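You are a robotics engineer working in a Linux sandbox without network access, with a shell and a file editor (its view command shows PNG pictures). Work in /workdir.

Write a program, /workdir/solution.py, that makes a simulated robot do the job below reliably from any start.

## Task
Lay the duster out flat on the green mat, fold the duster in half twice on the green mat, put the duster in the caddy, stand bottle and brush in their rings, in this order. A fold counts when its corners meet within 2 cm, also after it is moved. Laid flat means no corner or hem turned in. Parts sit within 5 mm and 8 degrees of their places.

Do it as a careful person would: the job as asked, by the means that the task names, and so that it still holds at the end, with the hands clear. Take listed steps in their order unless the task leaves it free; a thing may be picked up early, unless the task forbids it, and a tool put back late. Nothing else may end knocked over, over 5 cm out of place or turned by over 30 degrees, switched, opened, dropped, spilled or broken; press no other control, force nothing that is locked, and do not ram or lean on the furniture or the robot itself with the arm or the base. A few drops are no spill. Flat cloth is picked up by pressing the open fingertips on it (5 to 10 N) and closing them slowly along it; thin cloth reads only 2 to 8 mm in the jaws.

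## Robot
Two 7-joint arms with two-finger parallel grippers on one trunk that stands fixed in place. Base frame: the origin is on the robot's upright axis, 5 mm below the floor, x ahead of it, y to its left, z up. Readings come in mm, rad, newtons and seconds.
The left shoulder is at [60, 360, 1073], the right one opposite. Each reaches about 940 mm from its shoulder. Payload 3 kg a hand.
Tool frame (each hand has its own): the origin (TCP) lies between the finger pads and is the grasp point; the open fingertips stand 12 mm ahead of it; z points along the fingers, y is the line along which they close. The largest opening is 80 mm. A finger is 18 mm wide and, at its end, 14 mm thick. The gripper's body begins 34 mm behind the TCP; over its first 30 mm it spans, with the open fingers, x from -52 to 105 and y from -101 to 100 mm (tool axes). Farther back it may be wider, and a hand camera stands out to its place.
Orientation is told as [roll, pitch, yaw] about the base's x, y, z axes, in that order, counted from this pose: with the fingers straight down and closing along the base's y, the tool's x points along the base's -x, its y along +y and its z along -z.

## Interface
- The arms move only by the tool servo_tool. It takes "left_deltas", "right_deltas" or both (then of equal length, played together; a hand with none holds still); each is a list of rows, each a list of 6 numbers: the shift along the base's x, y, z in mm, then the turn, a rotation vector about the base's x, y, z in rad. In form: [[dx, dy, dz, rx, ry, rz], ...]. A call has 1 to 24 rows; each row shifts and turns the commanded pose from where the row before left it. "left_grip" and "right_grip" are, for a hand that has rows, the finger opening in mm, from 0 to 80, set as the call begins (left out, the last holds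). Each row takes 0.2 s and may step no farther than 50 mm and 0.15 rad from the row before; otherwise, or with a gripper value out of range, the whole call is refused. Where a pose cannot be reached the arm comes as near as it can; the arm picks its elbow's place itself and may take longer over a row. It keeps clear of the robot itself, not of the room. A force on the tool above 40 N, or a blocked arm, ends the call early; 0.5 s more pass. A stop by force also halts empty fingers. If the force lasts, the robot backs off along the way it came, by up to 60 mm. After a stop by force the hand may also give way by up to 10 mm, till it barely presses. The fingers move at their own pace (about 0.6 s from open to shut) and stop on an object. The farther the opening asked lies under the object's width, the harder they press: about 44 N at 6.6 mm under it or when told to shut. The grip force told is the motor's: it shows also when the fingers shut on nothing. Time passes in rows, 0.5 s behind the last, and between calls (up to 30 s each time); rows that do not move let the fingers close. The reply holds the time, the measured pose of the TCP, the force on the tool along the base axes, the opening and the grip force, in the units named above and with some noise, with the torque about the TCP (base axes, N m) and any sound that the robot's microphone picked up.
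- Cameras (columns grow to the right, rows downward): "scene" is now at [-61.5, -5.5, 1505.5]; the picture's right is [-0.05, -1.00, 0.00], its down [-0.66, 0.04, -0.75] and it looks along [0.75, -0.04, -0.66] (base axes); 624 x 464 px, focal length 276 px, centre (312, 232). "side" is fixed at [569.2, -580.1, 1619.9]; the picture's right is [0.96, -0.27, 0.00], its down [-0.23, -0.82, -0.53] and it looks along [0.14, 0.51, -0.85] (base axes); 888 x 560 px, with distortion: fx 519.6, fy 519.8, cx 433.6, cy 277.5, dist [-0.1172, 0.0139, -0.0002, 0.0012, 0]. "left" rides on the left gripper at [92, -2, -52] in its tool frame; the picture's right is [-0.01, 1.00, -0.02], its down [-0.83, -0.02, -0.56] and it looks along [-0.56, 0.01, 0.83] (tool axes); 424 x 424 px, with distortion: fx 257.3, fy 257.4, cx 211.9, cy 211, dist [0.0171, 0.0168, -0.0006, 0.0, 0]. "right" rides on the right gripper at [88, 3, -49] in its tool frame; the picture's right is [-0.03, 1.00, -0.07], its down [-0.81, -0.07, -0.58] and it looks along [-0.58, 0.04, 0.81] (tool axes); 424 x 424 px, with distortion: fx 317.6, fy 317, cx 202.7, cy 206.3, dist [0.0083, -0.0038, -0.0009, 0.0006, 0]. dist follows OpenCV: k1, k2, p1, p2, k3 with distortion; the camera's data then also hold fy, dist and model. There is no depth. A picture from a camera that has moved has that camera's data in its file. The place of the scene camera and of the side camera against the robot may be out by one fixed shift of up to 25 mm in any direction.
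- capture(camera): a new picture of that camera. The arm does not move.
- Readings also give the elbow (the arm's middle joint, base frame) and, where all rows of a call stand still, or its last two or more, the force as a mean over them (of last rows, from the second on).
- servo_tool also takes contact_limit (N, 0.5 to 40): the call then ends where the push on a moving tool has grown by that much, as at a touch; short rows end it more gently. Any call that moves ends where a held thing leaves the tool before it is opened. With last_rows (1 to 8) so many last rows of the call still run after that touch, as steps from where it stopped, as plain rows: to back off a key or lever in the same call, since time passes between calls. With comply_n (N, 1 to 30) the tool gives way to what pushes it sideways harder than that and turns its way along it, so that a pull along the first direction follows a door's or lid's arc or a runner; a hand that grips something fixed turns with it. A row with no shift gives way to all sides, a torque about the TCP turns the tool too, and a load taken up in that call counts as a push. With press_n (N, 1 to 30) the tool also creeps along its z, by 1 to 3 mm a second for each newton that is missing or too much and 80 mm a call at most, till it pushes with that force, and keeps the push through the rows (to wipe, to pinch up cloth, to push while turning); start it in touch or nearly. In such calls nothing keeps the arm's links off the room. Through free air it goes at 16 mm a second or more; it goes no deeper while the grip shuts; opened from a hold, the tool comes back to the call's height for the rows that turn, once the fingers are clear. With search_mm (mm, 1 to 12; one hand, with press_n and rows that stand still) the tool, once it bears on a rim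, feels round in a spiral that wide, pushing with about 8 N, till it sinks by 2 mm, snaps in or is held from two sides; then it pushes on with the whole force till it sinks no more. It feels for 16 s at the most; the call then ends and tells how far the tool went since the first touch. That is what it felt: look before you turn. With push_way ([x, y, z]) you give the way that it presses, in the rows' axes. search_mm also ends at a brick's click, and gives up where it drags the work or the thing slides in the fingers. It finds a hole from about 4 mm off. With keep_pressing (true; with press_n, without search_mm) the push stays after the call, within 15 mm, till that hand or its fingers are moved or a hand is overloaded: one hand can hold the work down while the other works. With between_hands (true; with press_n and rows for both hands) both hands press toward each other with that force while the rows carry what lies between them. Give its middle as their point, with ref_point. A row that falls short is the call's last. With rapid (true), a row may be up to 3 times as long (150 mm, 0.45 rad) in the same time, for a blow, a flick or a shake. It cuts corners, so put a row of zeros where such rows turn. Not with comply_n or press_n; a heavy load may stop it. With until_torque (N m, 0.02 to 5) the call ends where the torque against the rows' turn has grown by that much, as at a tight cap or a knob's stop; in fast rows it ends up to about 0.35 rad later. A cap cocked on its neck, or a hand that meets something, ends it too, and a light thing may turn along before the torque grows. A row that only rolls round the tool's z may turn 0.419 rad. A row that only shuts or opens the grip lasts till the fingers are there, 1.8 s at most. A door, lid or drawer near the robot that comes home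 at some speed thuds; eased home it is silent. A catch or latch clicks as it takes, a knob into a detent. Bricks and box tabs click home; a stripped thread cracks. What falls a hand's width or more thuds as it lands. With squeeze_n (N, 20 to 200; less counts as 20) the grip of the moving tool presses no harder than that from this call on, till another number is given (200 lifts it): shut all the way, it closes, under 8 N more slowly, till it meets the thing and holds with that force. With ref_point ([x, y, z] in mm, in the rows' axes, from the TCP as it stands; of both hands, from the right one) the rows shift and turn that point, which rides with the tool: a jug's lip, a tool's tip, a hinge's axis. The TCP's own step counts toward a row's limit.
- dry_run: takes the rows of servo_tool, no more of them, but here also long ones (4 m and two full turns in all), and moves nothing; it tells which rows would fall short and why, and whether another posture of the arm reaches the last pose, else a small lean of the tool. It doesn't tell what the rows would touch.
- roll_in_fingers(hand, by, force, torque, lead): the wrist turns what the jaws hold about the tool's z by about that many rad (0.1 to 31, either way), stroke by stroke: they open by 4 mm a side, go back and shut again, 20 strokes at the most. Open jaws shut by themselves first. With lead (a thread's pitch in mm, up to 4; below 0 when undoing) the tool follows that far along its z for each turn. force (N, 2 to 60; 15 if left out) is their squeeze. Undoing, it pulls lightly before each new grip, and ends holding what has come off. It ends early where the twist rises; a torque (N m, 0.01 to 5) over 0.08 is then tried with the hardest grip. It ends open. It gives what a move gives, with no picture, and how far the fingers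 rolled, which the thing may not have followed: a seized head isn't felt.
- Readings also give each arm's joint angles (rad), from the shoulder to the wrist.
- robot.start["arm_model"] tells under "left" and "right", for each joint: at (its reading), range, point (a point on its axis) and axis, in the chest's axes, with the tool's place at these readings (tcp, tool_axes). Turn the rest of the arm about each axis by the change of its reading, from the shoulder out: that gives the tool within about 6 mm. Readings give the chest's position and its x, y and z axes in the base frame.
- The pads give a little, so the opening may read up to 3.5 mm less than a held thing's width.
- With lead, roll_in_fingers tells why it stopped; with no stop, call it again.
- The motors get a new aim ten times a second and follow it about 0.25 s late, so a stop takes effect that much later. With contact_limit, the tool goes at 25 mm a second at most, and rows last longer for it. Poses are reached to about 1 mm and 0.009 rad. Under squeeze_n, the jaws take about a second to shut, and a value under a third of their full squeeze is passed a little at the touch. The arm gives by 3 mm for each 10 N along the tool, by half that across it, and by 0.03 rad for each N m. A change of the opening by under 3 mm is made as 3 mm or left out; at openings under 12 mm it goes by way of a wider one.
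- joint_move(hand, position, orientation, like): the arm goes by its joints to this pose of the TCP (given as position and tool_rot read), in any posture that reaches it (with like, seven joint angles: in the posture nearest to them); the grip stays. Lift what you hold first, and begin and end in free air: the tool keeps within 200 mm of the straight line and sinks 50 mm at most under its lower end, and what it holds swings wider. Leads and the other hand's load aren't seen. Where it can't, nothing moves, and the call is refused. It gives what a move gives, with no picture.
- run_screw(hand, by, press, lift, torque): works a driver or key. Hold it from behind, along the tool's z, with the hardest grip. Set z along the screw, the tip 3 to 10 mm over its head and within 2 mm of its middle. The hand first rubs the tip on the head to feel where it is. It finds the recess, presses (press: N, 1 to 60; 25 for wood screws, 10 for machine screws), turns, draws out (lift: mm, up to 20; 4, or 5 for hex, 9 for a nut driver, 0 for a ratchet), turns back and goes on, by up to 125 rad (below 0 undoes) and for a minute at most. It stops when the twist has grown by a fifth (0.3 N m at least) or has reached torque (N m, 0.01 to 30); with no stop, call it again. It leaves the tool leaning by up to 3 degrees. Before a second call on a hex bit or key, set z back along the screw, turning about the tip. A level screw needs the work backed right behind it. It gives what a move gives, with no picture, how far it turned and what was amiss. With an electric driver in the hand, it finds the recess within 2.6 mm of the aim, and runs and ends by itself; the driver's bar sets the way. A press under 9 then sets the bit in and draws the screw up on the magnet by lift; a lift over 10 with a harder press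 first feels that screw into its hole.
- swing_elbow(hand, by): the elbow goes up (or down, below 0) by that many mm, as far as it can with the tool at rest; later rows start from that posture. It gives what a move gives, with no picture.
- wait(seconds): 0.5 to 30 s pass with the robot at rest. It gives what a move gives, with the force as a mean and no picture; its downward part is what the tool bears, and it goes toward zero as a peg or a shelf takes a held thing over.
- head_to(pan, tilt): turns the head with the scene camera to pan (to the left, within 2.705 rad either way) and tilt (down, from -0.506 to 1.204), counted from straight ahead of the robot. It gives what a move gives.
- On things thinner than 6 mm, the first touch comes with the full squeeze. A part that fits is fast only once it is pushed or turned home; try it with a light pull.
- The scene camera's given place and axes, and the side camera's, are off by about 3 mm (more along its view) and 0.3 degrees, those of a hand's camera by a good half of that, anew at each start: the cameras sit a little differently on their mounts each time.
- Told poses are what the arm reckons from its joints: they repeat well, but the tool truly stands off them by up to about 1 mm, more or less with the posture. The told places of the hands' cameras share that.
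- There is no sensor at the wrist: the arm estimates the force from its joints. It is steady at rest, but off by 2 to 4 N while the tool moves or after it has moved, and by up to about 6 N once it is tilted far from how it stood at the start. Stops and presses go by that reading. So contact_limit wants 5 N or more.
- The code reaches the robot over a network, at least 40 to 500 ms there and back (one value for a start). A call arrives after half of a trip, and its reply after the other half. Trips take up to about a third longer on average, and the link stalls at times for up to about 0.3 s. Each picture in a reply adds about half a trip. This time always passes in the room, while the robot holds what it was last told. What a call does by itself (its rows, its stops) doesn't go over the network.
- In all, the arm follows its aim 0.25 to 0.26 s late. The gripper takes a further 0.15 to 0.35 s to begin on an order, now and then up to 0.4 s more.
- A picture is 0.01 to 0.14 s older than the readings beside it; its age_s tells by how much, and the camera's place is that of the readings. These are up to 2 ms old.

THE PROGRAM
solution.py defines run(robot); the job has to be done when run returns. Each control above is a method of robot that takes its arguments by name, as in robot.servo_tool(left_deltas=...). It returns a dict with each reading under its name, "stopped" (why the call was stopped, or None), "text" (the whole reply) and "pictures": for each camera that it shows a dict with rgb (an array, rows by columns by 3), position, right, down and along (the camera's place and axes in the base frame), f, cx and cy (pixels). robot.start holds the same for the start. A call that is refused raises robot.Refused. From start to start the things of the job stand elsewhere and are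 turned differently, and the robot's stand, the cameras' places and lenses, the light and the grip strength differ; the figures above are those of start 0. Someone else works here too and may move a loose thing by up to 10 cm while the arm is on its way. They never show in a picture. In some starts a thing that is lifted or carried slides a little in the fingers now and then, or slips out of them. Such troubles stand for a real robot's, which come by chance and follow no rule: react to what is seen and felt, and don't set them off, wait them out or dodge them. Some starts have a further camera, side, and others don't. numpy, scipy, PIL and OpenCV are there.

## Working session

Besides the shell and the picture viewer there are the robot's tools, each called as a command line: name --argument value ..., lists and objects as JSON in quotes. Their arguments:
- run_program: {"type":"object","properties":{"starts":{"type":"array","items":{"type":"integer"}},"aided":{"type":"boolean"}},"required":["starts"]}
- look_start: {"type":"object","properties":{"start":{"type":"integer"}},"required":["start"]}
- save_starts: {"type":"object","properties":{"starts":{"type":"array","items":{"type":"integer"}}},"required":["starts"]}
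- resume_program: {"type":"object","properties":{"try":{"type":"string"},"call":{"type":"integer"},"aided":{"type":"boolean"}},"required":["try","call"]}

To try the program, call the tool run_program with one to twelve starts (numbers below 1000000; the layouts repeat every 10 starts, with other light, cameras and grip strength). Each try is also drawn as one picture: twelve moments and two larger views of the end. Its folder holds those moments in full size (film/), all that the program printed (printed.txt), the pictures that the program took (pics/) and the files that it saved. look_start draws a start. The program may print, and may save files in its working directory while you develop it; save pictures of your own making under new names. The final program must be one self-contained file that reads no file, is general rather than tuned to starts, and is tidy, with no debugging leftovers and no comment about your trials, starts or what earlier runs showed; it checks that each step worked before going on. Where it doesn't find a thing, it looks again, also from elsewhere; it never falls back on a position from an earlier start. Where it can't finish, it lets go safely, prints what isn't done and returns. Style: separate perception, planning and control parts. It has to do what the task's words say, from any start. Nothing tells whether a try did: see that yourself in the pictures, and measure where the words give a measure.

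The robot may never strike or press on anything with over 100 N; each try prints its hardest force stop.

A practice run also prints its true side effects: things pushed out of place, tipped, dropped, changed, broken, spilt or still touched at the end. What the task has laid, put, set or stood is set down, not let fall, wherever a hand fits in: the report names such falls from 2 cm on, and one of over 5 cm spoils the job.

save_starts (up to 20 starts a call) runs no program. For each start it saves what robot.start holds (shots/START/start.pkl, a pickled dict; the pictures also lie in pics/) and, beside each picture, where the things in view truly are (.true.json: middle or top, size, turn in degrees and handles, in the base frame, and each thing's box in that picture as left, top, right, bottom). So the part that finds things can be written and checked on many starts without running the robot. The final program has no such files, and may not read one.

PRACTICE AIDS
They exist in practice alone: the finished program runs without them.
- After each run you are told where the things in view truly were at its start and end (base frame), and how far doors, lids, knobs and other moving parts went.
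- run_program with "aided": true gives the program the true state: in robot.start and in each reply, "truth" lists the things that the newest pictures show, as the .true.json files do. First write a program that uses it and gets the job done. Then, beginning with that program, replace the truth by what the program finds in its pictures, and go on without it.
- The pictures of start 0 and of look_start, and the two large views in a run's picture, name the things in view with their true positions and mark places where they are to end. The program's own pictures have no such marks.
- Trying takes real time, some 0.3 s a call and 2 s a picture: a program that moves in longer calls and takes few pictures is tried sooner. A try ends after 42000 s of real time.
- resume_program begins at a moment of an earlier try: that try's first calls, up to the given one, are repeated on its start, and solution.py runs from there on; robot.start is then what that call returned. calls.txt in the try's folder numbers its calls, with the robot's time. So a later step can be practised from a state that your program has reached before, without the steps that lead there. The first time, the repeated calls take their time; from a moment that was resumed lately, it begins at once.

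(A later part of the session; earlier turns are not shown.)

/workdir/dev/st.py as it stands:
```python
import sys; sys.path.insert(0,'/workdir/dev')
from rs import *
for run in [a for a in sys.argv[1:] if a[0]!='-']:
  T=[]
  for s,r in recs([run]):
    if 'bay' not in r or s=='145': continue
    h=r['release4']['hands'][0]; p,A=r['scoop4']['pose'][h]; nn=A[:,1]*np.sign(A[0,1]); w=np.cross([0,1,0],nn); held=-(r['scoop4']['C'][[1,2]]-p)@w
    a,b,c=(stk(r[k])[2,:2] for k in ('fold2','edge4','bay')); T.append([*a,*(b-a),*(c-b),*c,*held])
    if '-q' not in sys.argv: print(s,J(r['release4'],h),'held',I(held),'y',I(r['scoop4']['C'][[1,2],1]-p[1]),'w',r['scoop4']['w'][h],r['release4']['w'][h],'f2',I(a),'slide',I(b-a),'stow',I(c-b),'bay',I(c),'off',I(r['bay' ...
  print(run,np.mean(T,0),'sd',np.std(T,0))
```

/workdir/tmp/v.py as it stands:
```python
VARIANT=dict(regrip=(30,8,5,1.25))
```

```bash
cd /workdir && sed -n 330,600p src/p5_job.py
```

```text
        """How far from the expected place the hand's camera sees the far corner on its side. Zero if it is hidden."""
        view = self.rig.look(hand)
        if by_grid:
            register(view, self.table, expected, 100.0)
        corner = find_corner(view, self.table, expected, SIDE[hand], height)
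        log("corner", hand, expected, corner); _G.setdefault("seen", {})[hand] = corner  #D
        return corner - expected

    def tauten(self, plans):
        """Draws the held hem taut, and returns the plans with the hands that far apart."""
        rig, outward = self.rig, {hand: SIDE[hand] * LEFT for hand in HANDS}
        rig.glide({hand: [shifted(rig.aims[hand], 14 * outward[hand])] for hand in HANDS}, step=1.5, contact_limit=5)
        gain = np.mean([(rig.aims[plan.hand].point - plan.poses[0].point) @ outward[plan.hand] for plan in plans])
        return [shifted_plan(plan, (gain - 2.5) * outward[plan.hand]) for plan in plans]

    def haul_to_edge(self, grips):
        """Draws the flat duster's near hem over the table's edge, far enough at each hand's y.

        Returns how far to the left of the hands the hem then lies.
        """
        edge = self.table.edge
        goals = np.array([(edge - SHEET.overhang, grips[hand] + SIDE[hand] * SHEET_INSET) for hand in HANDS])
        quad = self.see_quad(250, SHEET)
        corners = np.array([(min(x + 1, near_hem(quad.outline, y - 20 * SIDE[hand])), y)
                            for hand, (x, y) in zip(HANDS, quad.corners[[0, 3]])])
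        for _ in range(3):
            self.stroke(self.planner.haul(corners, goals).plans, 0.0, 10, 6, 12)
            self.duster = np.array([edge + 75, goals[:, 1].mean()])
            outline = self.see_duster(220, SHEET.height)
            corners = np.array([(near_hem(outline, grips[hand]), side_hem(outline, edge + 5, SIDE[hand]))
                                for hand in HANDS])
            log("hems", corners[:, 0] - edge, (corners - goals)[:, 1]); _G["hems"] = corners[::-1, 0] - edge  #D
            if np.abs(corners - goals).max() < 12:
                break
        return (corners - goals)[:, 1].mean().clip(-12, 12)

    def fold_once(self):
        """Both hands take the near hem over to the far one."""
        lane = self.lane()
        grips = {hand: lane + SIDE[hand] * (DUSTER_SIDE / 2 - SHEET_INSET) for hand in HANDS}
        plans = self.planner.fold_sheet(grips, DUSTER_SIDE / 2 + 8 - self.table.mat_half[0]).plans
        offset = self.haul_to_edge(grips)
        plans, lane = [shifted_plan(plan, offset * LEFT) for plan in plans], lane + offset
        self.scoop(plans, SHEET)
        plans = self.tauten(plans)
        self.rig.move({plan.hand: plan.poses[SCOOP_POSES:-2] for plan in plans}, step=18)
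        far = plans[0].poses[-3].point[0] - SHEET.path[-3][0]
        misses = np.array([self.corner_miss(plan.hand, np.array([far, lane + SIDE[plan.hand] * DUSTER_SIDE / 2]), LAYER)
                           for plan in plans])
        rec("miss1", misses=misses.copy(), hems=_G["hems"], seen=dict(_G["seen"]))  #D
        misses[:, 1] = misses[:, 1].mean()
        self.lay_hem(plans, SHEET_GAINS * misses + [SHEET_LAPS[plan.hand] for plan in plans], SHEET)
        self.check_fold(STRIP)
        rec("fold1", corners=self.quad.corners)  #D

    def bring_to_edge(self, angle, ply):
        """Turns the folded cloth to that angle and slides it over the edge. Returns it as it then lies."""
        quad = self.see_quad(length(ply.half) + 30, ply, self.quad.yaw)
        centre, reach = quad.centre, np.abs(towards(angle)) @ ply.half
        goal = np.array([self.table.edge - ply.overhang + reach, self.lane()])
        for _ in range(4):
            self.slide_pack(Place(centre, quad.yaw), Place(goal, angle + 0.05 * (angle - quad.yaw)))
            quad = self.see_quad(reach + 55, ply, angle)
            centre = overhanging_centre(quad, ply.half)
            log("at edge", centre - goal, round(quad.yaw - angle, 3), quad.corners.round().tolist())  #D
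            if abs(centre[0] - goal[0]) < 5 and abs(quad.yaw - angle) < 0.05:
                break
        rec(f"edge{ply.height / LAYER:.0f}", err=centre - goal, yaw=quad.yaw - angle, corners=quad.corners)  #D
        if abs(centre[0] - goal[0]) > 14:
            raise Setback("the folded duster does not slide to the table's edge")
        return quad

    def fold_twice(self):
        """The right hand takes the near end of the strip over to the far one, which the left hand watches.

        A low look tells the x of the far corner best, and a steep one its y.
        """
        self.locate_parts()
        quad = self.bring_to_edge(np.pi / 2, STRIP)
        y = side_hem(quad.outline, self.table.edge + 18, SIDE["left"]) - STRIP_INSET
        drift = 0.5 * (y - quad.centre[1])
        far = np.array([DUSTER_SIDE / 2 + 7 - self.table.mat_half[0], y + drift])
        plan = self.planner.choose("right", self.planner.folds(y, far, STRIP), STRIP.release)
        expected = far + (0, STRIP_INSET)
        low, steep = (self.planner.watch("left", self.rig.camera("left"), expected, plan, slants)
                      for slants in (LOW_SLANTS, STEEP_SLANTS))
        self.scoop([plan], STRIP)
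        self.rig.move({plan.hand: plan.poses[SCOOP_POSES:-2]}, step=18)
        self.approach(steep, alone=False)
        miss = self.corner_miss("left", expected, STRIP.height)
        self.approach(low, alone=False)
        miss[0] = 0.3 * miss[0] + 0.7 * self.corner_miss("left", expected, LAYER, by_grid=False)[0]
        rec("miss2", misses=[miss.copy()], seen=dict(left=expected + miss), expected=expected)  #D
        self.lay_hem([plan], [STRIP_GAINS * miss + STRIP_LAP], STRIP)
        self.check_fold(STACK)
        rec("fold2", corners=self.quad.corners)  #D

    def open_flaps(self):
        """Makes sure that no corner of the stack's upper half has come to lie turned back."""
        for _ in range(4):
            corner = find_flap(self.mat_views(self.quad.centre, 150, STEREO_SLANTS), self.quad)
            if corner is None:
                return
            plan = self.planner.plough(self.quad.centre, corner)
            log("PLOUGH", plan.hand, plan.score, plan.poses[0].axes[:, 2])  #D
            self.approach(plan, grip=0)
            self.rig.move({plan.hand: plan.poses[1:]}, step=8)
            self.check_fold(STACK)
            rec("fold2", corners=self.quad.corners)  #D
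        raise Failure("a corner of the fold stays turned back")

    def stow(self):
        """Carries the stack by its loose corners and lays it in the caddy's bay."""
        rig = self.rig
        y = self.bring_to_edge(0.75 * np.pi, STACK).corners[1, 1]
        self.locate_caddy()
        self.park("left")
        sighted = fit_caddy(rig.look("scene"), self.caddy.centre)
        self.locate_parts()
        bay = Place(self.caddy.bay, wrap(self.caddy.yaw, np.pi / 2))
        plan = best_plan(lambda hand: self.planner.stow(hand, y, bay), HANDS)
        hand, over = plan.hand, SCOOP_POSES + len(HOIST)
        log("stow", hand, plan.score, y, bay)  #D
        self.scoop([plan], STACK)
        rig.move({hand: plan.poses[SCOOP_POSES:over + 1]}, step=20, swing=0.1)
        rig.move({hand: self.follow_caddy(hand, plan.poses[over:], sighted)}, step=11)
        peek(self, [hand]); rec("release4", hands=[hand])  #D
        rig.pause([hand], 3, grip=STACK.release)
        rig.rise([hand], 80, step=12)
        self.check_bay()

    def follow_caddy(self, hand, poses, sighted):
        """The poses, moved along with the caddy if the head camera no longer sees it where it was sighted."""
        known = self.caddy
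        now = fit_caddy(self.rig.look("scene"), known.centre)
        log("head sees", sighted and now and (now.centre - sighted.centre, round(now.yaw - sighted.yaw, 2)))  #D
        if not (sighted and now) or length(now.centre - sighted.centre) < 12:
            return poses
        self.caddy = moved_caddy(known, now.centre - sighted.centre, wrap(now.yaw - sighted.yaw, np.pi))
        self.planner.note_caddy(self.caddy)
        poses = [carried_over(pose, known, self.caddy) for pose in poses]
        return self.planner.choose(hand, [(0, poses)], STACK.release).poses

    def check_bay(self):
        bay, yaw = self.caddy.bay, self.caddy.yaw
        for slant in SLANTS:
            view = self.view("left", bay, 170, slant)
            outline = find_duster([view], self.table, bay, 170.0, STACK.height + CADDY_FLOOR)
            if outline is not None: quad = Quad(outline, wrap(yaw, np.pi / 2)); log("in bay", spin(quad.centre - bay, -yaw), np.abs(spin(outline - bay, -yaw)).max(), quad.sides.round(), true_bay()); rec("bay", off=true_bay(), yaw=wrap(quad.yaw - yaw, np.pi / 2))  #D
            if outline is not None and np.abs(spin(middle(outline) - bay, -yaw)).max() < 32:
                return
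        raise Failure("the duster does not lie in the bay")

    # Bottle and brush

    def grip_part(self, hand, part, width):
        self.rig.pause([hand], 2, grip=0)
        log("gripped", self.rig.opening(hand))  #D
        if abs(self.rig.opening(hand) - width) > 8:
            raise Setback(f"the fingers missed the {part.name}")

    def carry_part(self, hand, part, poses):
        """Takes the part along the poses, and keeps in mind where it was last held."""
        try:
            self.rig.move({hand: poses}, step=20, swing=0.1)
        finally:
            self.note_part(part, self.rig.pose(hand).point[:2])
        if self.rig.opening(hand) < 15:
            raise Setback(f"the {part.name} slipped out of the fingers")

    def leave_part(self, hand, clear):
        self.rig.pause([hand], 2, grip=min(WIDE_OPEN, self.rig.opening(hand) + 32))
        self.rig.move({hand: [clear]}, step=15)

    def set_aside(self, part, stance, tried):
        """Picks the part up from where it has fallen and sets it down on a free spot."""
        plan, height, _ = self.planner.with_things(**{part.name: []}).rescue(part, stance, tried)
        rig, hand, width = self.rig, plan.hand, girth(part, height)
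        log("aside", hand, height, plan.score, plan.poses[1].axes[:, 2], plan.poses[-2].axes[2], plan.poses[-2].point)  #D
        tried.append(height)
        self.approach(plan, grip=width + FALLEN_PLAY)
        rig.glide({hand: [plan.poses[1]]}, step=4, contact_limit=9)
        log("short by", rig.pose(hand).point - plan.poses[1].point)  #D
        self.grip_part(hand, part, width)
        self.carry_part(hand, part, plan.poses[2:-2])
        rig.look(hand); log("held", true_part(part) - plan.poses[-3].point, true_tilt(part))  #D
        rig.lower(hand, raised(plan.poses[-2], -8))
        self.leave_part(hand, plan.poses[-1])
        tried.clear()

    def sight_ring(self, plan, ring):
        """How far from its known place the hand sees the ring, from where the plan ends."""
        self.approach(plan, stage=-1)
        seen, clarity = find_ring(Chart(self.rig.look(plan.hand), ring, 60.0, RING_HEIGHT, cell=0.5), ring)
        log("ring", ring - true_ring(ring), seen.centre - true_ring(ring), seen.radius, round(clarity, 2))  #D
        if clarity < 0.18:
            raise Setback("the ring is not where it was seen")
        return at(seen.centre - ring)

    def sight_part(self, plan, part):
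        """How far from its known place the hand sees the standing part, from where the plan begins."""
        self.approach(plan)
        spot = find_part(self.rig.look(plan.hand), part, self.spots[part], 14.0)
        log("sighted", self.spots[part] - true_part(part)[:2], spot is not None and spot - true_part(part)[:2])  #D
        if spot is None or length(spot - self.spots[part]) > 14:
            raise Setback(f"the {part.name} is not where it was seen")
        return at(spot - self.spots[part])

    def put_in_ring(self, part, ring):
        """Carries the standing part to its ring and stands it there, or else puts it back."""
        rig, planner = self.rig, self.planner.with_things(**{part.name: []})
        plan = best_plan(lambda hand: planner.stand(hand, part, self.spots[part], ring), HANDS, 2.2)
        log("stand", part.name, plan.hand, round(plan.score, 2), plan.poses[-1].axes[:, 2], plan.poses[4].point - at(ring, part.head))  #D
        hand, ring_miss, part_miss = plan.hand, self.sight_ring(plan, ring), self.sight_part(plan, part)
        ring_miss = ring_miss + hook_offset()  #D
        before, grip, *way = (shifted(pose, part_miss) for pose in plan.poses[:3])
        *onward, seat, clear = (shifted(pose, ring_miss) for pose in plan.poses[3:])
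        rig.move({hand: [before, grip]}, step=15, grip=PART_OPENING)
        self.grip_part(hand, part, girth(part, part.head))
        self.carry_part(hand, part, way + onward)
        if rig.insert(hand, seat) or not rig.holds(hand):
            log("seated", rig.pose(hand).point - seat.point, rig.opening(hand))  #D
            return self.leave_part(hand, clear)
        self.carry_part(hand, part, (way + onward)[::-1])
        rig.lower(hand, grip)
        self.leave_part(hand, before)
        raise Setback(f"the {part.name} did not go into its ring")

    def stand_part(self, part):
        """Looks at the part and does what is needed next, until it is seen standing in its ring."""
        tried = []
        for count in range(20):
            self.locate_caddy()
            ring = self.caddy.rings[PARTS.index(part)].centre
            stance = self.see_part(part, ring)
            if length(stance.head - at(ring, CADDY_FLOOR + part.head)) < 15:
                return self.note_part(part, ring)
            try:
                if stands_free(stance, self.caddy) and count % 4 < 3:
                    self.put_in_ring(part, ring)
                else:
                    self.set_aside(part, stance, tried)
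            except Setback:
                log("SETBACK", traceback.format_exc().splitlines()[-1][20:90])  #D
                self.let_go()
        raise Failure(f"the {part.name} could not be got into its ring")


def run(robot):
    job = Job(robot)
    tasks = [
        ("lay the duster out flat", [job.survey, job.draw_out, job.spread], 3),
        ("fold it twice", [job.fold_once, job.fold_twice, job.open_flaps], 3),
        ("put it in the caddy", [job.stow], 3),
    ] + [(f"stand the {part.name} in its ring", [partial(job.stand_part, part)], 3) for part in PARTS]
    try:
        while tasks:
            _, steps, tries = tasks[0]
            for step in steps:
                job.persist(step, tries)
            tasks.pop(0)
            if hook_task(job, len(tasks)): return  #D
    except Failure as failure:
        print(f"Not done, as {failure}: {', '.join(name for name, _, _ in tasks)}.")
        log("FAILURE", failure)  #D
    finally:
        job.let_go()
        for hand in HANDS:
            with suppress(Setback):
                job.park(hand)
```

```bash
cd /workdir && cat dev/v17.py; cat dev/x1.py | head -80; cat dev/x10.py; cat dev/tail.py | head -120; ls runs | tail -15
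```

```text
import sys,pickle,glob,re,numpy as np,cv2
rows=[]
for r in sys.argv[1:]:
    d=glob.glob(f'/workdir/runs/{r}_*')[0]; W=pickle.load(open(d+'/views.pkl','rb'))['views'][-6:]
    rows.append(np.hstack([cv2.resize(v['picture']['rgb'],(220,220),interpolation=cv2.INTER_AREA) for v in W])); print(d[-12:])
    for l in open(d+'/log.txt'):
        if 'STK' in l: print('  ',l[19:l.index(' [[')],re.search(r'top \d+',l)[0],l[l.index('STK')+4:].strip())
        elif "{'" in l or 'Error' in l or 'Setback' in l or 'STOP' in l: print('  ',l[12:].strip()[:200])
cv2.imwrite('/workdir/tmp/a.png',np.vstack(rows)[...,::-1])
PEEK = False
def peek(job, hands): tell("peek")
def hook_tip(job, tip):
    C = own(); log("tip error", tip.point - C[2, :2], tip.inward, tip.angle)
    return tip
def hook_task(job, left): return left == 2


# ---- debug tail
import time, pickle, traceback, builtins
np.set_printoptions(precision=1, suppress=True, linewidth=220, legacy="1.25")
_LOG = open("log.txt", "w"); _G = dict(n=0, truth={}, t0=time.time(), t=0, job=None, views=[])
def log(*a): builtins.print(f"[{time.time()-_G['t0']:4.0f}/{_G['t']:5.1f}]", *[round(x, 2) if isinstance(x, float) else x for x in a], file=_LOG, flush=True)
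def own():
    d = _G["truth"].get("duster")
    return _G["job"].rig.frame.from_base(np.array(d["own_corners"])) if d else None
def tell(tag):
    C = own()
    if C is None: return
    d = _G["truth"]["duster"]; near = [f"{i}{j}:{length(C[i] - C[j]):.0f}/{length((C[i] - C[j])[:2]):.0f}" for i in range(4) for j in range(i + 1, 4) if length(C[i] - C[j]) < 90]
    if len(near) == 6:
        a = heading(C.mean(0) - _G["job"].rig.frame.from_base(d["centre"])) - np.pi / 4; D = (C - C[1]) @ turn(UP, a)
        near.append("STK " + "".join(str(D[i].round().astype(int).tolist()) for i in (0, 3, 2)).replace(" ", "") + f" {cdist(C, C).max():.0f}/{cdist(C[:, :2], C[:, :2]).max():.0f}")
    log("  TRUE", tag, C.round().astype(int).tolist(), "open", d["lies_open"], "top", round(d["top_z"] - _G["job"].rig.frame.origin[2]), *near)
def show(charts, borders, tag="v"):
    for chart in charts:
        im = np.uint8((chart.rgb / chart.view.white * 200).clip(0, 255))[..., ::-1].copy(); im[~chart.seen] //= 2
        for b in borders:
            q = np.int32((b - chart.corner) / chart.cell); im[q[::3, 0], q[::3, 1]] = (255, 255, 0)
        im = im[::-1, ::-1].copy(); C = own()
        for i, q in enumerate(C if C is not None else []):
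            r, c = np.array(im.shape[:2]) - 1 - np.int32((chart.drawn(q[:2], q[2]) - chart.corner) / chart.cell)
            cv2.circle(im, (int(c), int(r)), 3, (255, 0, 0), 1); cv2.putText(im, str(i), (int(c) + 5, int(r)), 0, 0.5, (255, 0, 0))
        _G["n"] += 1; cv2.imwrite(f"{tag}{_G['n']:02d}.png", im)
    if tag == "v": tell(f"v{_G['n']}")
def true_part(part):
    t = _G["truth"].get({"bottle": "shelf cleaner bottle", "brush": "round shelf brush"}[part.name])
    return _G["job"].rig.frame.from_base(t["centre"]) if t else np.full(3, np.nan)
def true_tilt(part): return _G["truth"].get({"bottle": "shelf cleaner bottle", "brush": "round shelf brush"}[part.name], {}).get("tilt")
def true_ring(near):
    t = _G["truth"].get("caddy"); F = _G["job"].rig.frame
    if not t: return np.full(2, np.nan)
    return min((F.from_base(t["centre"])[:2] + spin(RING_OFFSET * (1, k), np.radians(t["yaw"] + 90) - F.yaw) for k in (1, -1)), key=lambda c: length(c - near))
def true_bay():
    T = _G["truth"]
    return spin(np.subtract(T["duster"]["centre"], T["caddy_top"]["top"])[:2], -np.radians(T["caddy_top"]["yaw"] + 90)) if "caddy_top" in T else None
_REC = {}
def rec(key, **kw):
    rig = _G["job"].rig; d = _G["truth"].get("duster")
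    _REC[key] = dict(kw, C=own(), centre=d and rig.frame.from_base(d["centre"]), pose={h: tuple(rig.pose(h)) for h in HANDS}, w={h: rig.opening(h) for h in HANDS}, call=_G.get("calls"), view=len(_G["views"]), edge=_G["job"].table.edge)
def peek(job, hands):
    if PEEK:
        for h in hands: job.rig.look(h)
        tell("peek")
def variant(*v):
    x = v[_G["rng"].integers(len(v))]; log("VARIANT", x); return x
PEEK = False
def hook_tip(job, tip): return tip
def hook_task(job, left): return False
def hook_offset(): return 0
def save_state(job, tag):
    r = job.rig; s = r.robot.start
    _REC["state_" + tag] = dict(call=_G["calls"], arm_model=s["arm_model"], frame=(r.frame.origin, r.frame.yaw), table=tuple(job.table), whites=r.whites, caddy=(*job.caddy[:3], [tuple(x) for x in job.caddy.rings]), spots={p.name: v for p, v in job.spots.items()}, resting=set(job.resting))
    log("STATE", tag, _G["calls"])
class _Spy:
    def __init__(self, robot): self._r = robot; self.start = self._note(robot.start); self.Refused = robot.Refused
    def _note(self, r):
        _G["t"] = r.get("time_s", _G["t"]); tr = r.get("truth") or []
        for t in tr.get("things", tr) if isinstance(tr, dict) else tr: _G["truth"][t["name"] + ("_top" if "top" in t else "")] = t
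        if _G["job"] and own() is not None: _REC["last"] = dict(C=own(), centre=_G["job"].rig.frame.from_base(_G["truth"]["duster"]["centre"]))
        return r
    def __getattr__(self, name):
        def call(**kw):
            r = self._note(getattr(self._r, name)(**kw)); _G["calls"] = _G.get("calls", 0) + 1
            if r.get("stopped") and ("contact_limit" not in kw or "40" in r["stopped"]): log("  STOP", name, r["stopped"][:150])
            return r
        return call
_init, _look, _run = Job.__init__, Rig.look, run
def _spy_init(self, robot): _G["job"] = self; _init(self, robot)
def _spy_look(self, camera):
    v = _look(self, camera); _G["views"].append(dict(camera=camera, picture=v.picture, white=v.white, free=v.free, truth=dict(_G["truth"]), frame=(self.frame.origin, self.frame.yaw), n=_G["n"], t=_G["t"])); return v
Job.__init__, Rig.look = _spy_init, _spy_look
def setup(robot): pass
def run(robot):
    _G["rng"] = np.random.default_rng(int(sum(1000 * p["f"] + p["cx"] for p in robot.start["pictures"].values())))
    setup(robot)
    try: _run(_Spy(robot))
    except Exception: log(traceback.format_exc())
    log("END calls", _G.get("calls")); pickle.dump(_REC, open("rec.pkl", "wb")); pickle.dump(dict(views=_G["views"], table=_G["job"].table and tuple(_G["job"].table)), open("views.pkl", "wb"))
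083_start170
084_start193
085_start155
086_start250
086_start251
086_start252
086_start253
086_start254
086_start255
086_start256
086_start257
086_start258
086_start259
087_start250
088_start251
```

```bash
cd /workdir && python dev/dec.py 086 | cut -c1-230; python dev/build.py dev/x1.py tmp/st.py tmp/v.py dev/x17.py
```

```text
250 r z28 d1.9 s-0.2 held +7,+29 err +5 miss +4,+10 drag +6,+0 t-x +20 gap +2,-6,+17
250 l z29 d1.5 s+0.0 held +13,+23 err +6 miss -4,+2 drag +1,+0 t-x +29 gap -2,-9,+10
251 r z29 d1.9 s-0.2 held +11,+26 err +10 miss +4,+9 drag +7,-0 t-x +19 gap +4,-5,+24
251 l z28 d1.9 s+0.0 held +12,+21 err +5 miss +0,+0 drag +0,+0 t-x +24 gap +3,-11,+8
252 r z28 d1.9 s-0.2 held +11,+30 err +7 miss +3,+11 drag +9,-1 t-x +20 gap +5,-9,+17
252 l z29 d1.5 s-0.0 held +15,+20 err +8 miss -5,-4 drag +0,+0 t-x +30 gap +3,-7,+9
253 r z29 d1.9 s+0.2 held -1,+34 err +1 miss -2,+6 drag +2,-1 t-x +17 gap -2,-9,+7
253 l z37 d1.3 s-0.2 held +10,+17 err +4 miss -2,+3 drag +0,+0 t-x +36 gap -3,-12,+8
254 r z28 d1.9 s-0.2 held +6,+28 err +7 miss +2,+12 drag +6,-0 t-x +17 gap +0,-4,+22
254 l z28 d1.5 s+0.0 held +9,+26 err +5 miss +1,+3 drag +3,-1 t-x +28 gap -3,-7,+8
255 r z29 d1.9 s+0.4 held +13,+30 err +6 miss -4,+3 drag +1,+0 t-x +23 gap +8,-9,+6
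255 l z36 d1.3 s+0.0 held +18,+18 err +6 miss -7,-2 drag +0,+0 t-x +51 gap +11,-7,+6
256 r z28 d1.9 s-0.2 held +8,+29 err +6 miss +4,+16 drag +6,-1 t-x +22 gap +6,-7,+15
256 l z28 d1.5 s+0.0 held +16,+24 err +3 miss -6,+6 drag +0,+0 t-x +30 gap -4,-7,+9
257 r z28 d1.9 s-0.2 held +15,+26 err +5 miss -4,+12 drag +4,-1 t-x +19 gap +1,-6,+25
257 l z29 d1.7 s+0.0 held +16,+26 err +4 miss -6,-1 drag +0,+0 t-x +28 gap +0,-6,+7
258 r z28 d1.9 s-0.2 held +14,+20 err +8 miss +2,+1 drag +4,+0 t-x +25 gap +13,-6,+7
258 l z29 d1.7 s+0.0 held +7,+29 err +9 miss +5,-7 drag +1,+1 t-x +27 gap +6,-4,+10
259 r z28 d1.9 s-0.2 held +5,+29 err +4 miss +3,+14 drag +3,-0 t-x +22 gap +7,-5,+8
259 l z37 d1.3 s+0.0 held +9,+23 err +4 miss +1,+3 drag -1,+1 t-x +36 gap -1,-3,+6
mean +11,+25,+6,-0,+5,+3,-0,+26,+3,-7,+11
sd [4.5 4.3 2.  3.9 6.2 2.9 0.6 7.9 4.6 2.2 6.1]
250 z42 d1.9 s-0.2 held +10,+51 err -3,+1 miss -1,-11 drag +5,+1 t-x +23,+55 | +6,+4 +11,-3 +5,+4 =11/17
251 z43 d1.7 s-0.2 held +23,+56 err -4,-1 miss -14,-2 drag +3,+2 t-x +39,+64 | +9,+5 +8,+6 +7,+4 =11/22
252 z43 d1.9 s-0.2 held +18,+57 err -3,+2 miss -7,-4 drag +3,+0 t-x +35,+62 | +9,+4 +17,+8 +14,+6 =19/22
253 z43 d1.9 s-0.2 held +4,+52 err -2,+10 miss +4,-1 drag +3,-0 t-x +19,+55 | +9,-3 +13,+1 +13,+5 =14/21
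254 z42 d1.9 s-0.2 held +19,+60 err -3,+1 miss -10,-8 drag +6,+2 t-x +34,+64 | +7,+2 +11,+4 +5,+9 =11/19
255 z42 d1.9 s-0.2 held +10,+47 err -1,-0 miss -4,-12 drag +1,+0 t-x +22,+58 | +9,+8 +12,+10 +9,-1 =16/20
256 z42 d1.9 s-0.2 held +19,+55 err -4,+1 miss -7,-4 drag +4,+1 t-x +28,+61 | +8,+6 +9,+4 +4,+9 =10/20
257 z40 d1.9 s-0.2 held +21,+65 err -3,-0 miss -12,-6 drag +4,+2 t-x +31,+67 | +8,+2 +10,+8 -0,+10 =13/20
258 z42 d1.7 s-0.2 held +13,+56 err +5,-2 miss +3,-16 drag +2,-0 t-x +29,+63 | +5,+12 +28,+10 +23,+8 =30/30
259 z42 d1.9 s-0.2 held +14,+56 err -3,+5 miss -1,-10 drag +1,+0 t-x +24,+59 | +6,+6 +15,+10 +11,+10 =18/23
mean +15,+56,-2,+2,-5,-8,+3,+1,+28,+61,+7,+5,+13,+6,+9,+6
sd [5.7 4.6 2.4 3.3 5.9 4.5 1.5 1.  6.2 3.8 1.4 3.7 5.5 4.  6.3 3.3]
250 edge +1,+1,+1,+5,-0,+4 stow -2,-5,-5,-8,-7,-10 | bay +6,-0 +8,-5 -2,-2 =10/18 off +0,+1 -0.04
251 edge +1,+2,-0,+4,-2,+7 stow +7,-15,+7,-24,+5,-23 | bay +18,-7 +15,-15 +10,-12 =21/28 off -5,-4 -0.04
252 edge +0,+1,-3,+2,-4,+3 stow +3,-5,-4,-9,-6,-10 | bay +12,-0 +11,+1 +4,-1 =12/18 off -3,-1 +0.02
253 edge +1,+0,-1,+3,-1,+3 stow -3,-1,-10,-3,-12,-6 | bay +6,-3 +2,+1 +1,+2 =8/18 off -0,-6 +0.06
254 edge +1,+2,+0,+3,-1,+5 stow +1,-2,-1,-6,-5,-8 | bay +9,+2 +9,+1 -2,+6 =12/18 off -4,+4 -0.03
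255 edge +1,-0,+0,+2,-3,+6 stow -0,-1,-5,-8,-4,-8 | bay +10,+7 +7,+4 +2,-3 =12/18 off +0,+0 +0.05
256 edge +1,+1,-0,+3,-2,+5 stow +1,-4,-2,-7,-3,-10 | bay +9,+3 +6,+0 -2,+4 =11/18 off -4,+0 -0.02
257 edge +0,+2,-1,+2,-2,+5 stow -0,-4,-4,-6,-5,-7 | bay +8,+0 +5,+5 -7,+8 =17/21 off -6,+5 -0.02
258 edge +1,-0,-1,+1,-2,+1 stow -4,+2,-1,+2,-4,-0 | bay +2,+14 +27,+13 +17,+9 =30/30 off +6,-1 -0.01
259 edge +0,+0,-3,+4,-4,+5 stow -2,-4,-2,-8,-6,-12 | bay +4,+3 +11,+5 +1,+2 =12/17 off +2,+4 -0.01
mean +1,-3,-3,-5,-7,-5,+8,+2,+10,+1,+2,+1
sd [3.2 3.7 4.2 5.8 3.9 4.2 4.2 5.4 6.5 6.9 6.5 5.8]
2072 lines
```

resume_program --try "086_start253" --call 181 --aided true

```text
start 253: the program ran to its end; ended at 452 s after 36 calls; force stops 0; side effects: none; picture: runs/089_start253/film.png
truly, at the start (base frame, mm): duster middle [597.0, -685.0, 766.0], its own corners [[579.0, -695.0, 751.0], [664.0, -781.0, 749.0], [639.0, -544.0, 752.0], [443.0, -654.0, 751.0]], 34% lying open; green mat top [666.0, -400.0, 747.0], turned -98.0 degrees; caddy top [678.0, -126.0, 751.0], turned -76.0 degrees; caddy middle [716.0, -116.0, 767.0], turned -76.0 degrees; shelf cleaner bottle middle [786.0, 93.0, 818.0], turned -71.0 degrees; round shelf brush middle [681.0, 102.0, 795.0], turned -79.0 degrees
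truly, at the end (base frame, mm): duster middle [678.0, -134.0, 765.0], its own corners [[588.0, -85.0, 759.0], [592.0, -88.0, 754.0], [585.0, -84.0, 771.0], [590.0, -82.0, 766.0]], 24% lying open; green mat top [666.0, -400.0, 747.0], turned -98.0 degrees; caddy top [678.0, -126.0, 751.0], turned -76.0 degrees; caddy middle [716.0, -116.0, 767.0], turned -76.0 degrees; shelf cleaner bottle middle [786.0, 93.0, 818.0], turned -71.0 degrees; round shelf brush middle [681.0, 102.0, 795.0], turned -79.0 degrees
truly, parts that move: ceiling light switch turns from -7 (shut) to 7 (open) degrees: 7 at the start, 7 to 7 on the way, 7 at the end; shelf light switch turns from -7 (shut) to 7 (open) degrees: 7 at the start, 7 to 7 on the way, 7 at the end
```

resume_program --try "086_start254" --call 153 --aided true

```text
start 254: the program ran to its end; ended at 394 s after 35 calls; force stops 0; side effects: none; picture: runs/090_start254/film.png
truly, at the start (base frame, mm): duster middle [687.0, -403.0, 756.0], its own corners [[671.0, -418.0, 742.0], [751.0, -511.0, 742.0], [724.0, -240.0, 744.0], [542.0, -360.0, 743.0]], 42% lying open; green mat top [748.0, -194.0, 739.0], turned -96.0 degrees; caddy top [718.0, 86.0, 743.0], turned -72.0 degrees; caddy middle [756.0, 99.0, 759.0], turned -72.0 degrees; shelf cleaner bottle middle [854.0, 301.0, 810.0], turned -112.0 degrees; round shelf brush middle [746.0, 310.0, 787.0], turned -135.0 degrees
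truly, at the end (base frame, mm): duster middle [711.0, 88.0, 756.0], its own corners [[654.0, -4.0, 754.0], [663.0, 1.0, 746.0], [665.0, -5.0, 763.0], [653.0, -4.0, 761.0]], 26% lying open; green mat top [748.0, -194.0, 739.0], turned -96.0 degrees; caddy top [718.0, 86.0, 743.0], turned -72.0 degrees; caddy middle [756.0, 99.0, 759.0], turned -72.0 degrees; shelf cleaner bottle middle [854.0, 301.0, 810.0], turned -112.0 degrees; round shelf brush middle [746.0, 310.0, 787.0], turned -135.0 degrees; shelf light switch middle [558.0, -782.0, 1142.0], turned to 7.0 degrees (shut -7.0, open 7.0); ceiling light switch middle [584.0, -785.0, 1142.0], turned to 7.0 degrees (shut -7.0, open 7.0)
truly, parts that move: shelf light switch turns from -7 (shut) to 7 (open) degrees: 7 at the start, 7 to 7 on the way, 7 at the end; ceiling light switch turns from -7 (shut) to 7 (open) degrees: 7 at the start, 7 to 7 on the way, 7 at the end
```

resume_program --try "086_start257" --call 141 --aided true

```text
start 257: the program ran to its end; ended at 383 s after 35 calls; force stops 0; side effects: none; picture: runs/091_start257/film.png
truly, at the start (base frame, mm): duster middle [817.0, -388.0, 759.0], its own corners [[807.0, -412.0, 742.0], [927.0, -447.0, 742.0], [790.0, -278.0, 744.0], [664.0, -430.0, 744.0]], 35% lying open; green mat top [762.0, -110.0, 740.0], turned -84.0 degrees; caddy top [655.0, 175.0, 743.0], turned -81.0 degrees; caddy middle [694.0, 181.0, 759.0], turned -81.0 degrees; shelf cleaner bottle middle [783.0, 353.0, 810.0], turned -99.0 degrees; round shelf brush middle [634.0, 378.0, 787.0], turned -112.0 degrees
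truly, at the end (base frame, mm): duster middle [648.0, 178.0, 757.0], its own corners [[574.0, 100.0, 754.0], [585.0, 101.0, 746.0], [588.0, 91.0, 762.0], [577.0, 95.0, 761.0]], 27% lying open; green mat top [762.0, -110.0, 740.0], turned -84.0 degrees; caddy top [655.0, 175.0, 743.0], turned -81.0 degrees; caddy middle [694.0, 181.0, 759.0], turned -81.0 degrees; shelf cleaner bottle middle [783.0, 353.0, 810.0], turned -99.0 degrees; round shelf brush middle [634.0, 378.0, 787.0], turned -112.0 degrees; shelf light switch middle [700.0, -725.0, 1142.0], turned to 7.0 degrees (shut -7.0, open 7.0)
truly, parts that move: shelf light switch turns from -7 (shut) to 7 (open) degrees: 7 at the start, 7 to 7 on the way, 7 at the end; ceiling light switch turns from -7 (shut) to 7 (open) degrees: 7 at the start, 7 to 7 on the way, 7 at the end
```

resume_program --try "086_start259" --call 152 --aided true

```text
start 259: the program ran to its end; ended at 380 s after 35 calls; force stops 0; side effects: none; picture: runs/092_start259/film.png
truly, at the start (base frame, mm): duster middle [689.0, -484.0, 767.0], its own corners [[679.0, -503.0, 752.0], [801.0, -534.0, 752.0], [644.0, -389.0, 752.0], [541.0, -527.0, 754.0]], 34% lying open; green mat top [719.0, -251.0, 749.0], turned -100.0 degrees; caddy top [740.0, 66.0, 753.0], turned -107.0 degrees; caddy middle [778.0, 54.0, 769.0], turned -107.0 degrees; shelf cleaner bottle middle [866.0, 223.0, 820.0], turned -104.0 degrees; round shelf brush middle [769.0, 231.0, 797.0], turned -86.0 degrees
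truly, at the end (base frame, mm): duster middle [744.0, 66.0, 768.0], its own corners [[659.0, 16.0, 760.0], [663.0, 22.0, 756.0], [655.0, 14.0, 772.0], [644.0, 19.0, 766.0]], 24% lying open; green mat top [719.0, -251.0, 749.0], turned -100.0 degrees; caddy top [740.0, 66.0, 753.0], turned -107.0 degrees; caddy middle [778.0, 54.0, 769.0], turned -107.0 degrees; shelf cleaner bottle middle [866.0, 223.0, 820.0], turned -104.0 degrees; round shelf brush middle [769.0, 231.0, 797.0], turned -86.0 degrees; shelf light switch middle [492.0, -826.0, 1152.0], turned to 7.0 degrees (shut -7.0, open 7.0); ceiling light switch middle [519.0, -830.0, 1152.0], turned to 7.0 degrees (shut -7.0, open 7.0)
truly, parts that move: shelf light switch turns from -7 (shut) to 7 (open) degrees: 7 at the start, 7 to 7 on the way, 7 at the end; ceiling light switch turns from -7 (shut) to 7 (open) degrees: 7 at the start, 7 to 7 on the way, 7 at the end
```

```bash
cd /workdir && python dev/v17.py 087 088 089 090 091 092 | cut -c1-200
```

```text
087_start250
    v1 top 44 [7,5,12][12,3,19][5,8,22] 24/13
   {'regrip': (30, 8, 5, 1.25)} left 43.0
    loose w29.7 held[7,19,22,23] top 61 [2,1,16][4,-5,23][-4,0,27] 27/9
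    tilted w29.7 held[8,23,26,29] top 71 [4,-2,15][4,-9,20][-4,-3,24] 25/10
    shut w9.4 held[8,22,26,30] top 74 [5,0,13][7,-4,18][-5,-2,24] 25/13
    hung w9.1 held[8,21,26,30] top 284 [8,2,11][13,-2,17][1,2,25] 25/13
    held w9.4 held[7,19,25,30] top 75 [6,-1,12][9,-7,18][-4,-5,26] 27/13
    v2 top 45 [7,1,7][9,-2,14][1,3,16] 17/9
088_start251
    v1 top 47 [11,8,15][8,9,21][5,11,26] 28/13
   {'regrip': (30, 8, 5, 1.25)} left 43.0
    loose w29.4 held[8,25,28,32] top 57 [11,9,11][8,9,17][6,12,22] 26/14
    tilted w29.4 held[9,27,29,31] top 71 [6,2,17][1,1,20][-4,1,24] 24/10
    shut w9.3 held[11,29,29,32] top 73 [7,1,17][1,0,19][-3,2,22] 22/9
    hung w9.0 held[10,27,29,32] top 283 [11,9,12][8,4,19][1,6,23] 24/14
    held w9.1 held[10,26,30,32] top 74 [8,4,15][3,-1,21][-4,-1,24] 24/13
    v2 top 50 [13,0,9][12,-1,15][6,-1,20] 21/13
089_start253
    v1 top 36 [10,-2,7][12,5,13][12,8,18] 23/15
   {'regrip': (30, 8, 5, 1.25)} right 43.0
    loose w30.6 held[-2,11,15,20] top 61 [8,-2,14][5,-4,24][3,-1,32] 32/9
    tilted w30.4 held[-2,13,20,27] top 68 [8,-3,13][5,-6,22][3,-5,30] 30/8
    shut w9.2 held[-2,12,19,26] top 70 [10,-2,12][7,-2,20][4,-2,29] 29/10
    hung w9.0 held[-2,12,17,26] top 281 [11,-2,10][9,0,18][8,-1,29] 30/11
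    held w8.8 held[-3,13,16,25] top 71 [9,-4,14][6,-3,19][2,-4,30] 30/10
    v2 top 38 [4,3,5][6,0,12][6,6,17] 19/8
090_start254
    v1 top 45 [8,4,14][11,7,21][3,14,23] 27/14
   {'regrip': (30, 8, 5, 1.25)} left 43.0
    loose w30.0 held[5,24,28,32] top 63 [9,5,17][9,3,26][1,11,31] 33/11
    tilted w30.0 held[6,24,29,31] top 74 [5,0,18][2,-4,25][-12,-2,29] 31/17
    shut w9.9 held[6,24,29,30] top 74 [8,2,16][7,-1,23][-8,3,26] 27/15
    hung w9.6 held[5,23,29,31] top 284 [11,6,13][10,3,23][-1,8,27] 28/13
    held w9.9 held[5,23,29,30] top 75 [8,2,16][6,-2,24][-7,1,27] 28/15
    v2 top 48 [10,2,8][11,2,15][0,6,17] 19/12
091_start257
    v1 top 46 [8,4,11][8,10,17][-2,15,20] 25/15
   {'regrip': (30, 8, 5, 1.25)} left 43.0
    loose w29.6 held[10,22,30,31] top 61 [7,1,13][5,4,24][-2,11,26] 28/13
    tilted w29.6 held[10,22,32,31] top 74 [4,-3,13][-1,-3,24][-14,0,26] 30/18
    shut w9.9 held[10,23,31,31] top 74 [6,-1,12][4,0,21][-9,6,23] 25/17
    hung w9.5 held[10,22,31,32] top 283 [9,1,11][8,3,21][-5,10,23] 26/17
    held w9.5 held[10,21,31,32] top 74 [7,-3,11][4,-2,21][-9,4,23] 25/17
    v2 top 49 [11,0,8][9,5,15][-2,10,16] 19/17
092_start259
    v1 top 42 [6,7,6][13,13,13][8,14,18] 24/18
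   {'regrip': (30, 8, 5, 1.25)} left 43.0
    loose w30.1 held[-2,7,24,23] top 61 [1,2,12][8,4,29][2,6,32] 33/9
    tilted w30.1 held[-2,10,27,29] top 70 [2,1,12][6,2,29][-2,1,33] 33/8
    shut w9.4 held[-2,11,28,29] top 73 [3,1,12][6,1,30][-2,-2,33] 33/9
    hung w9.0 held[-2,10,28,29] top 284 [6,4,11][13,8,27][4,7,33] 34/15
    held w9.0 held[-2,10,27,28] top 72 [3,0,12][7,-1,29][-4,-3,33] 33/11
    v2 top 39 [2,7,4][17,8,10][5,10,16] 22/19
```

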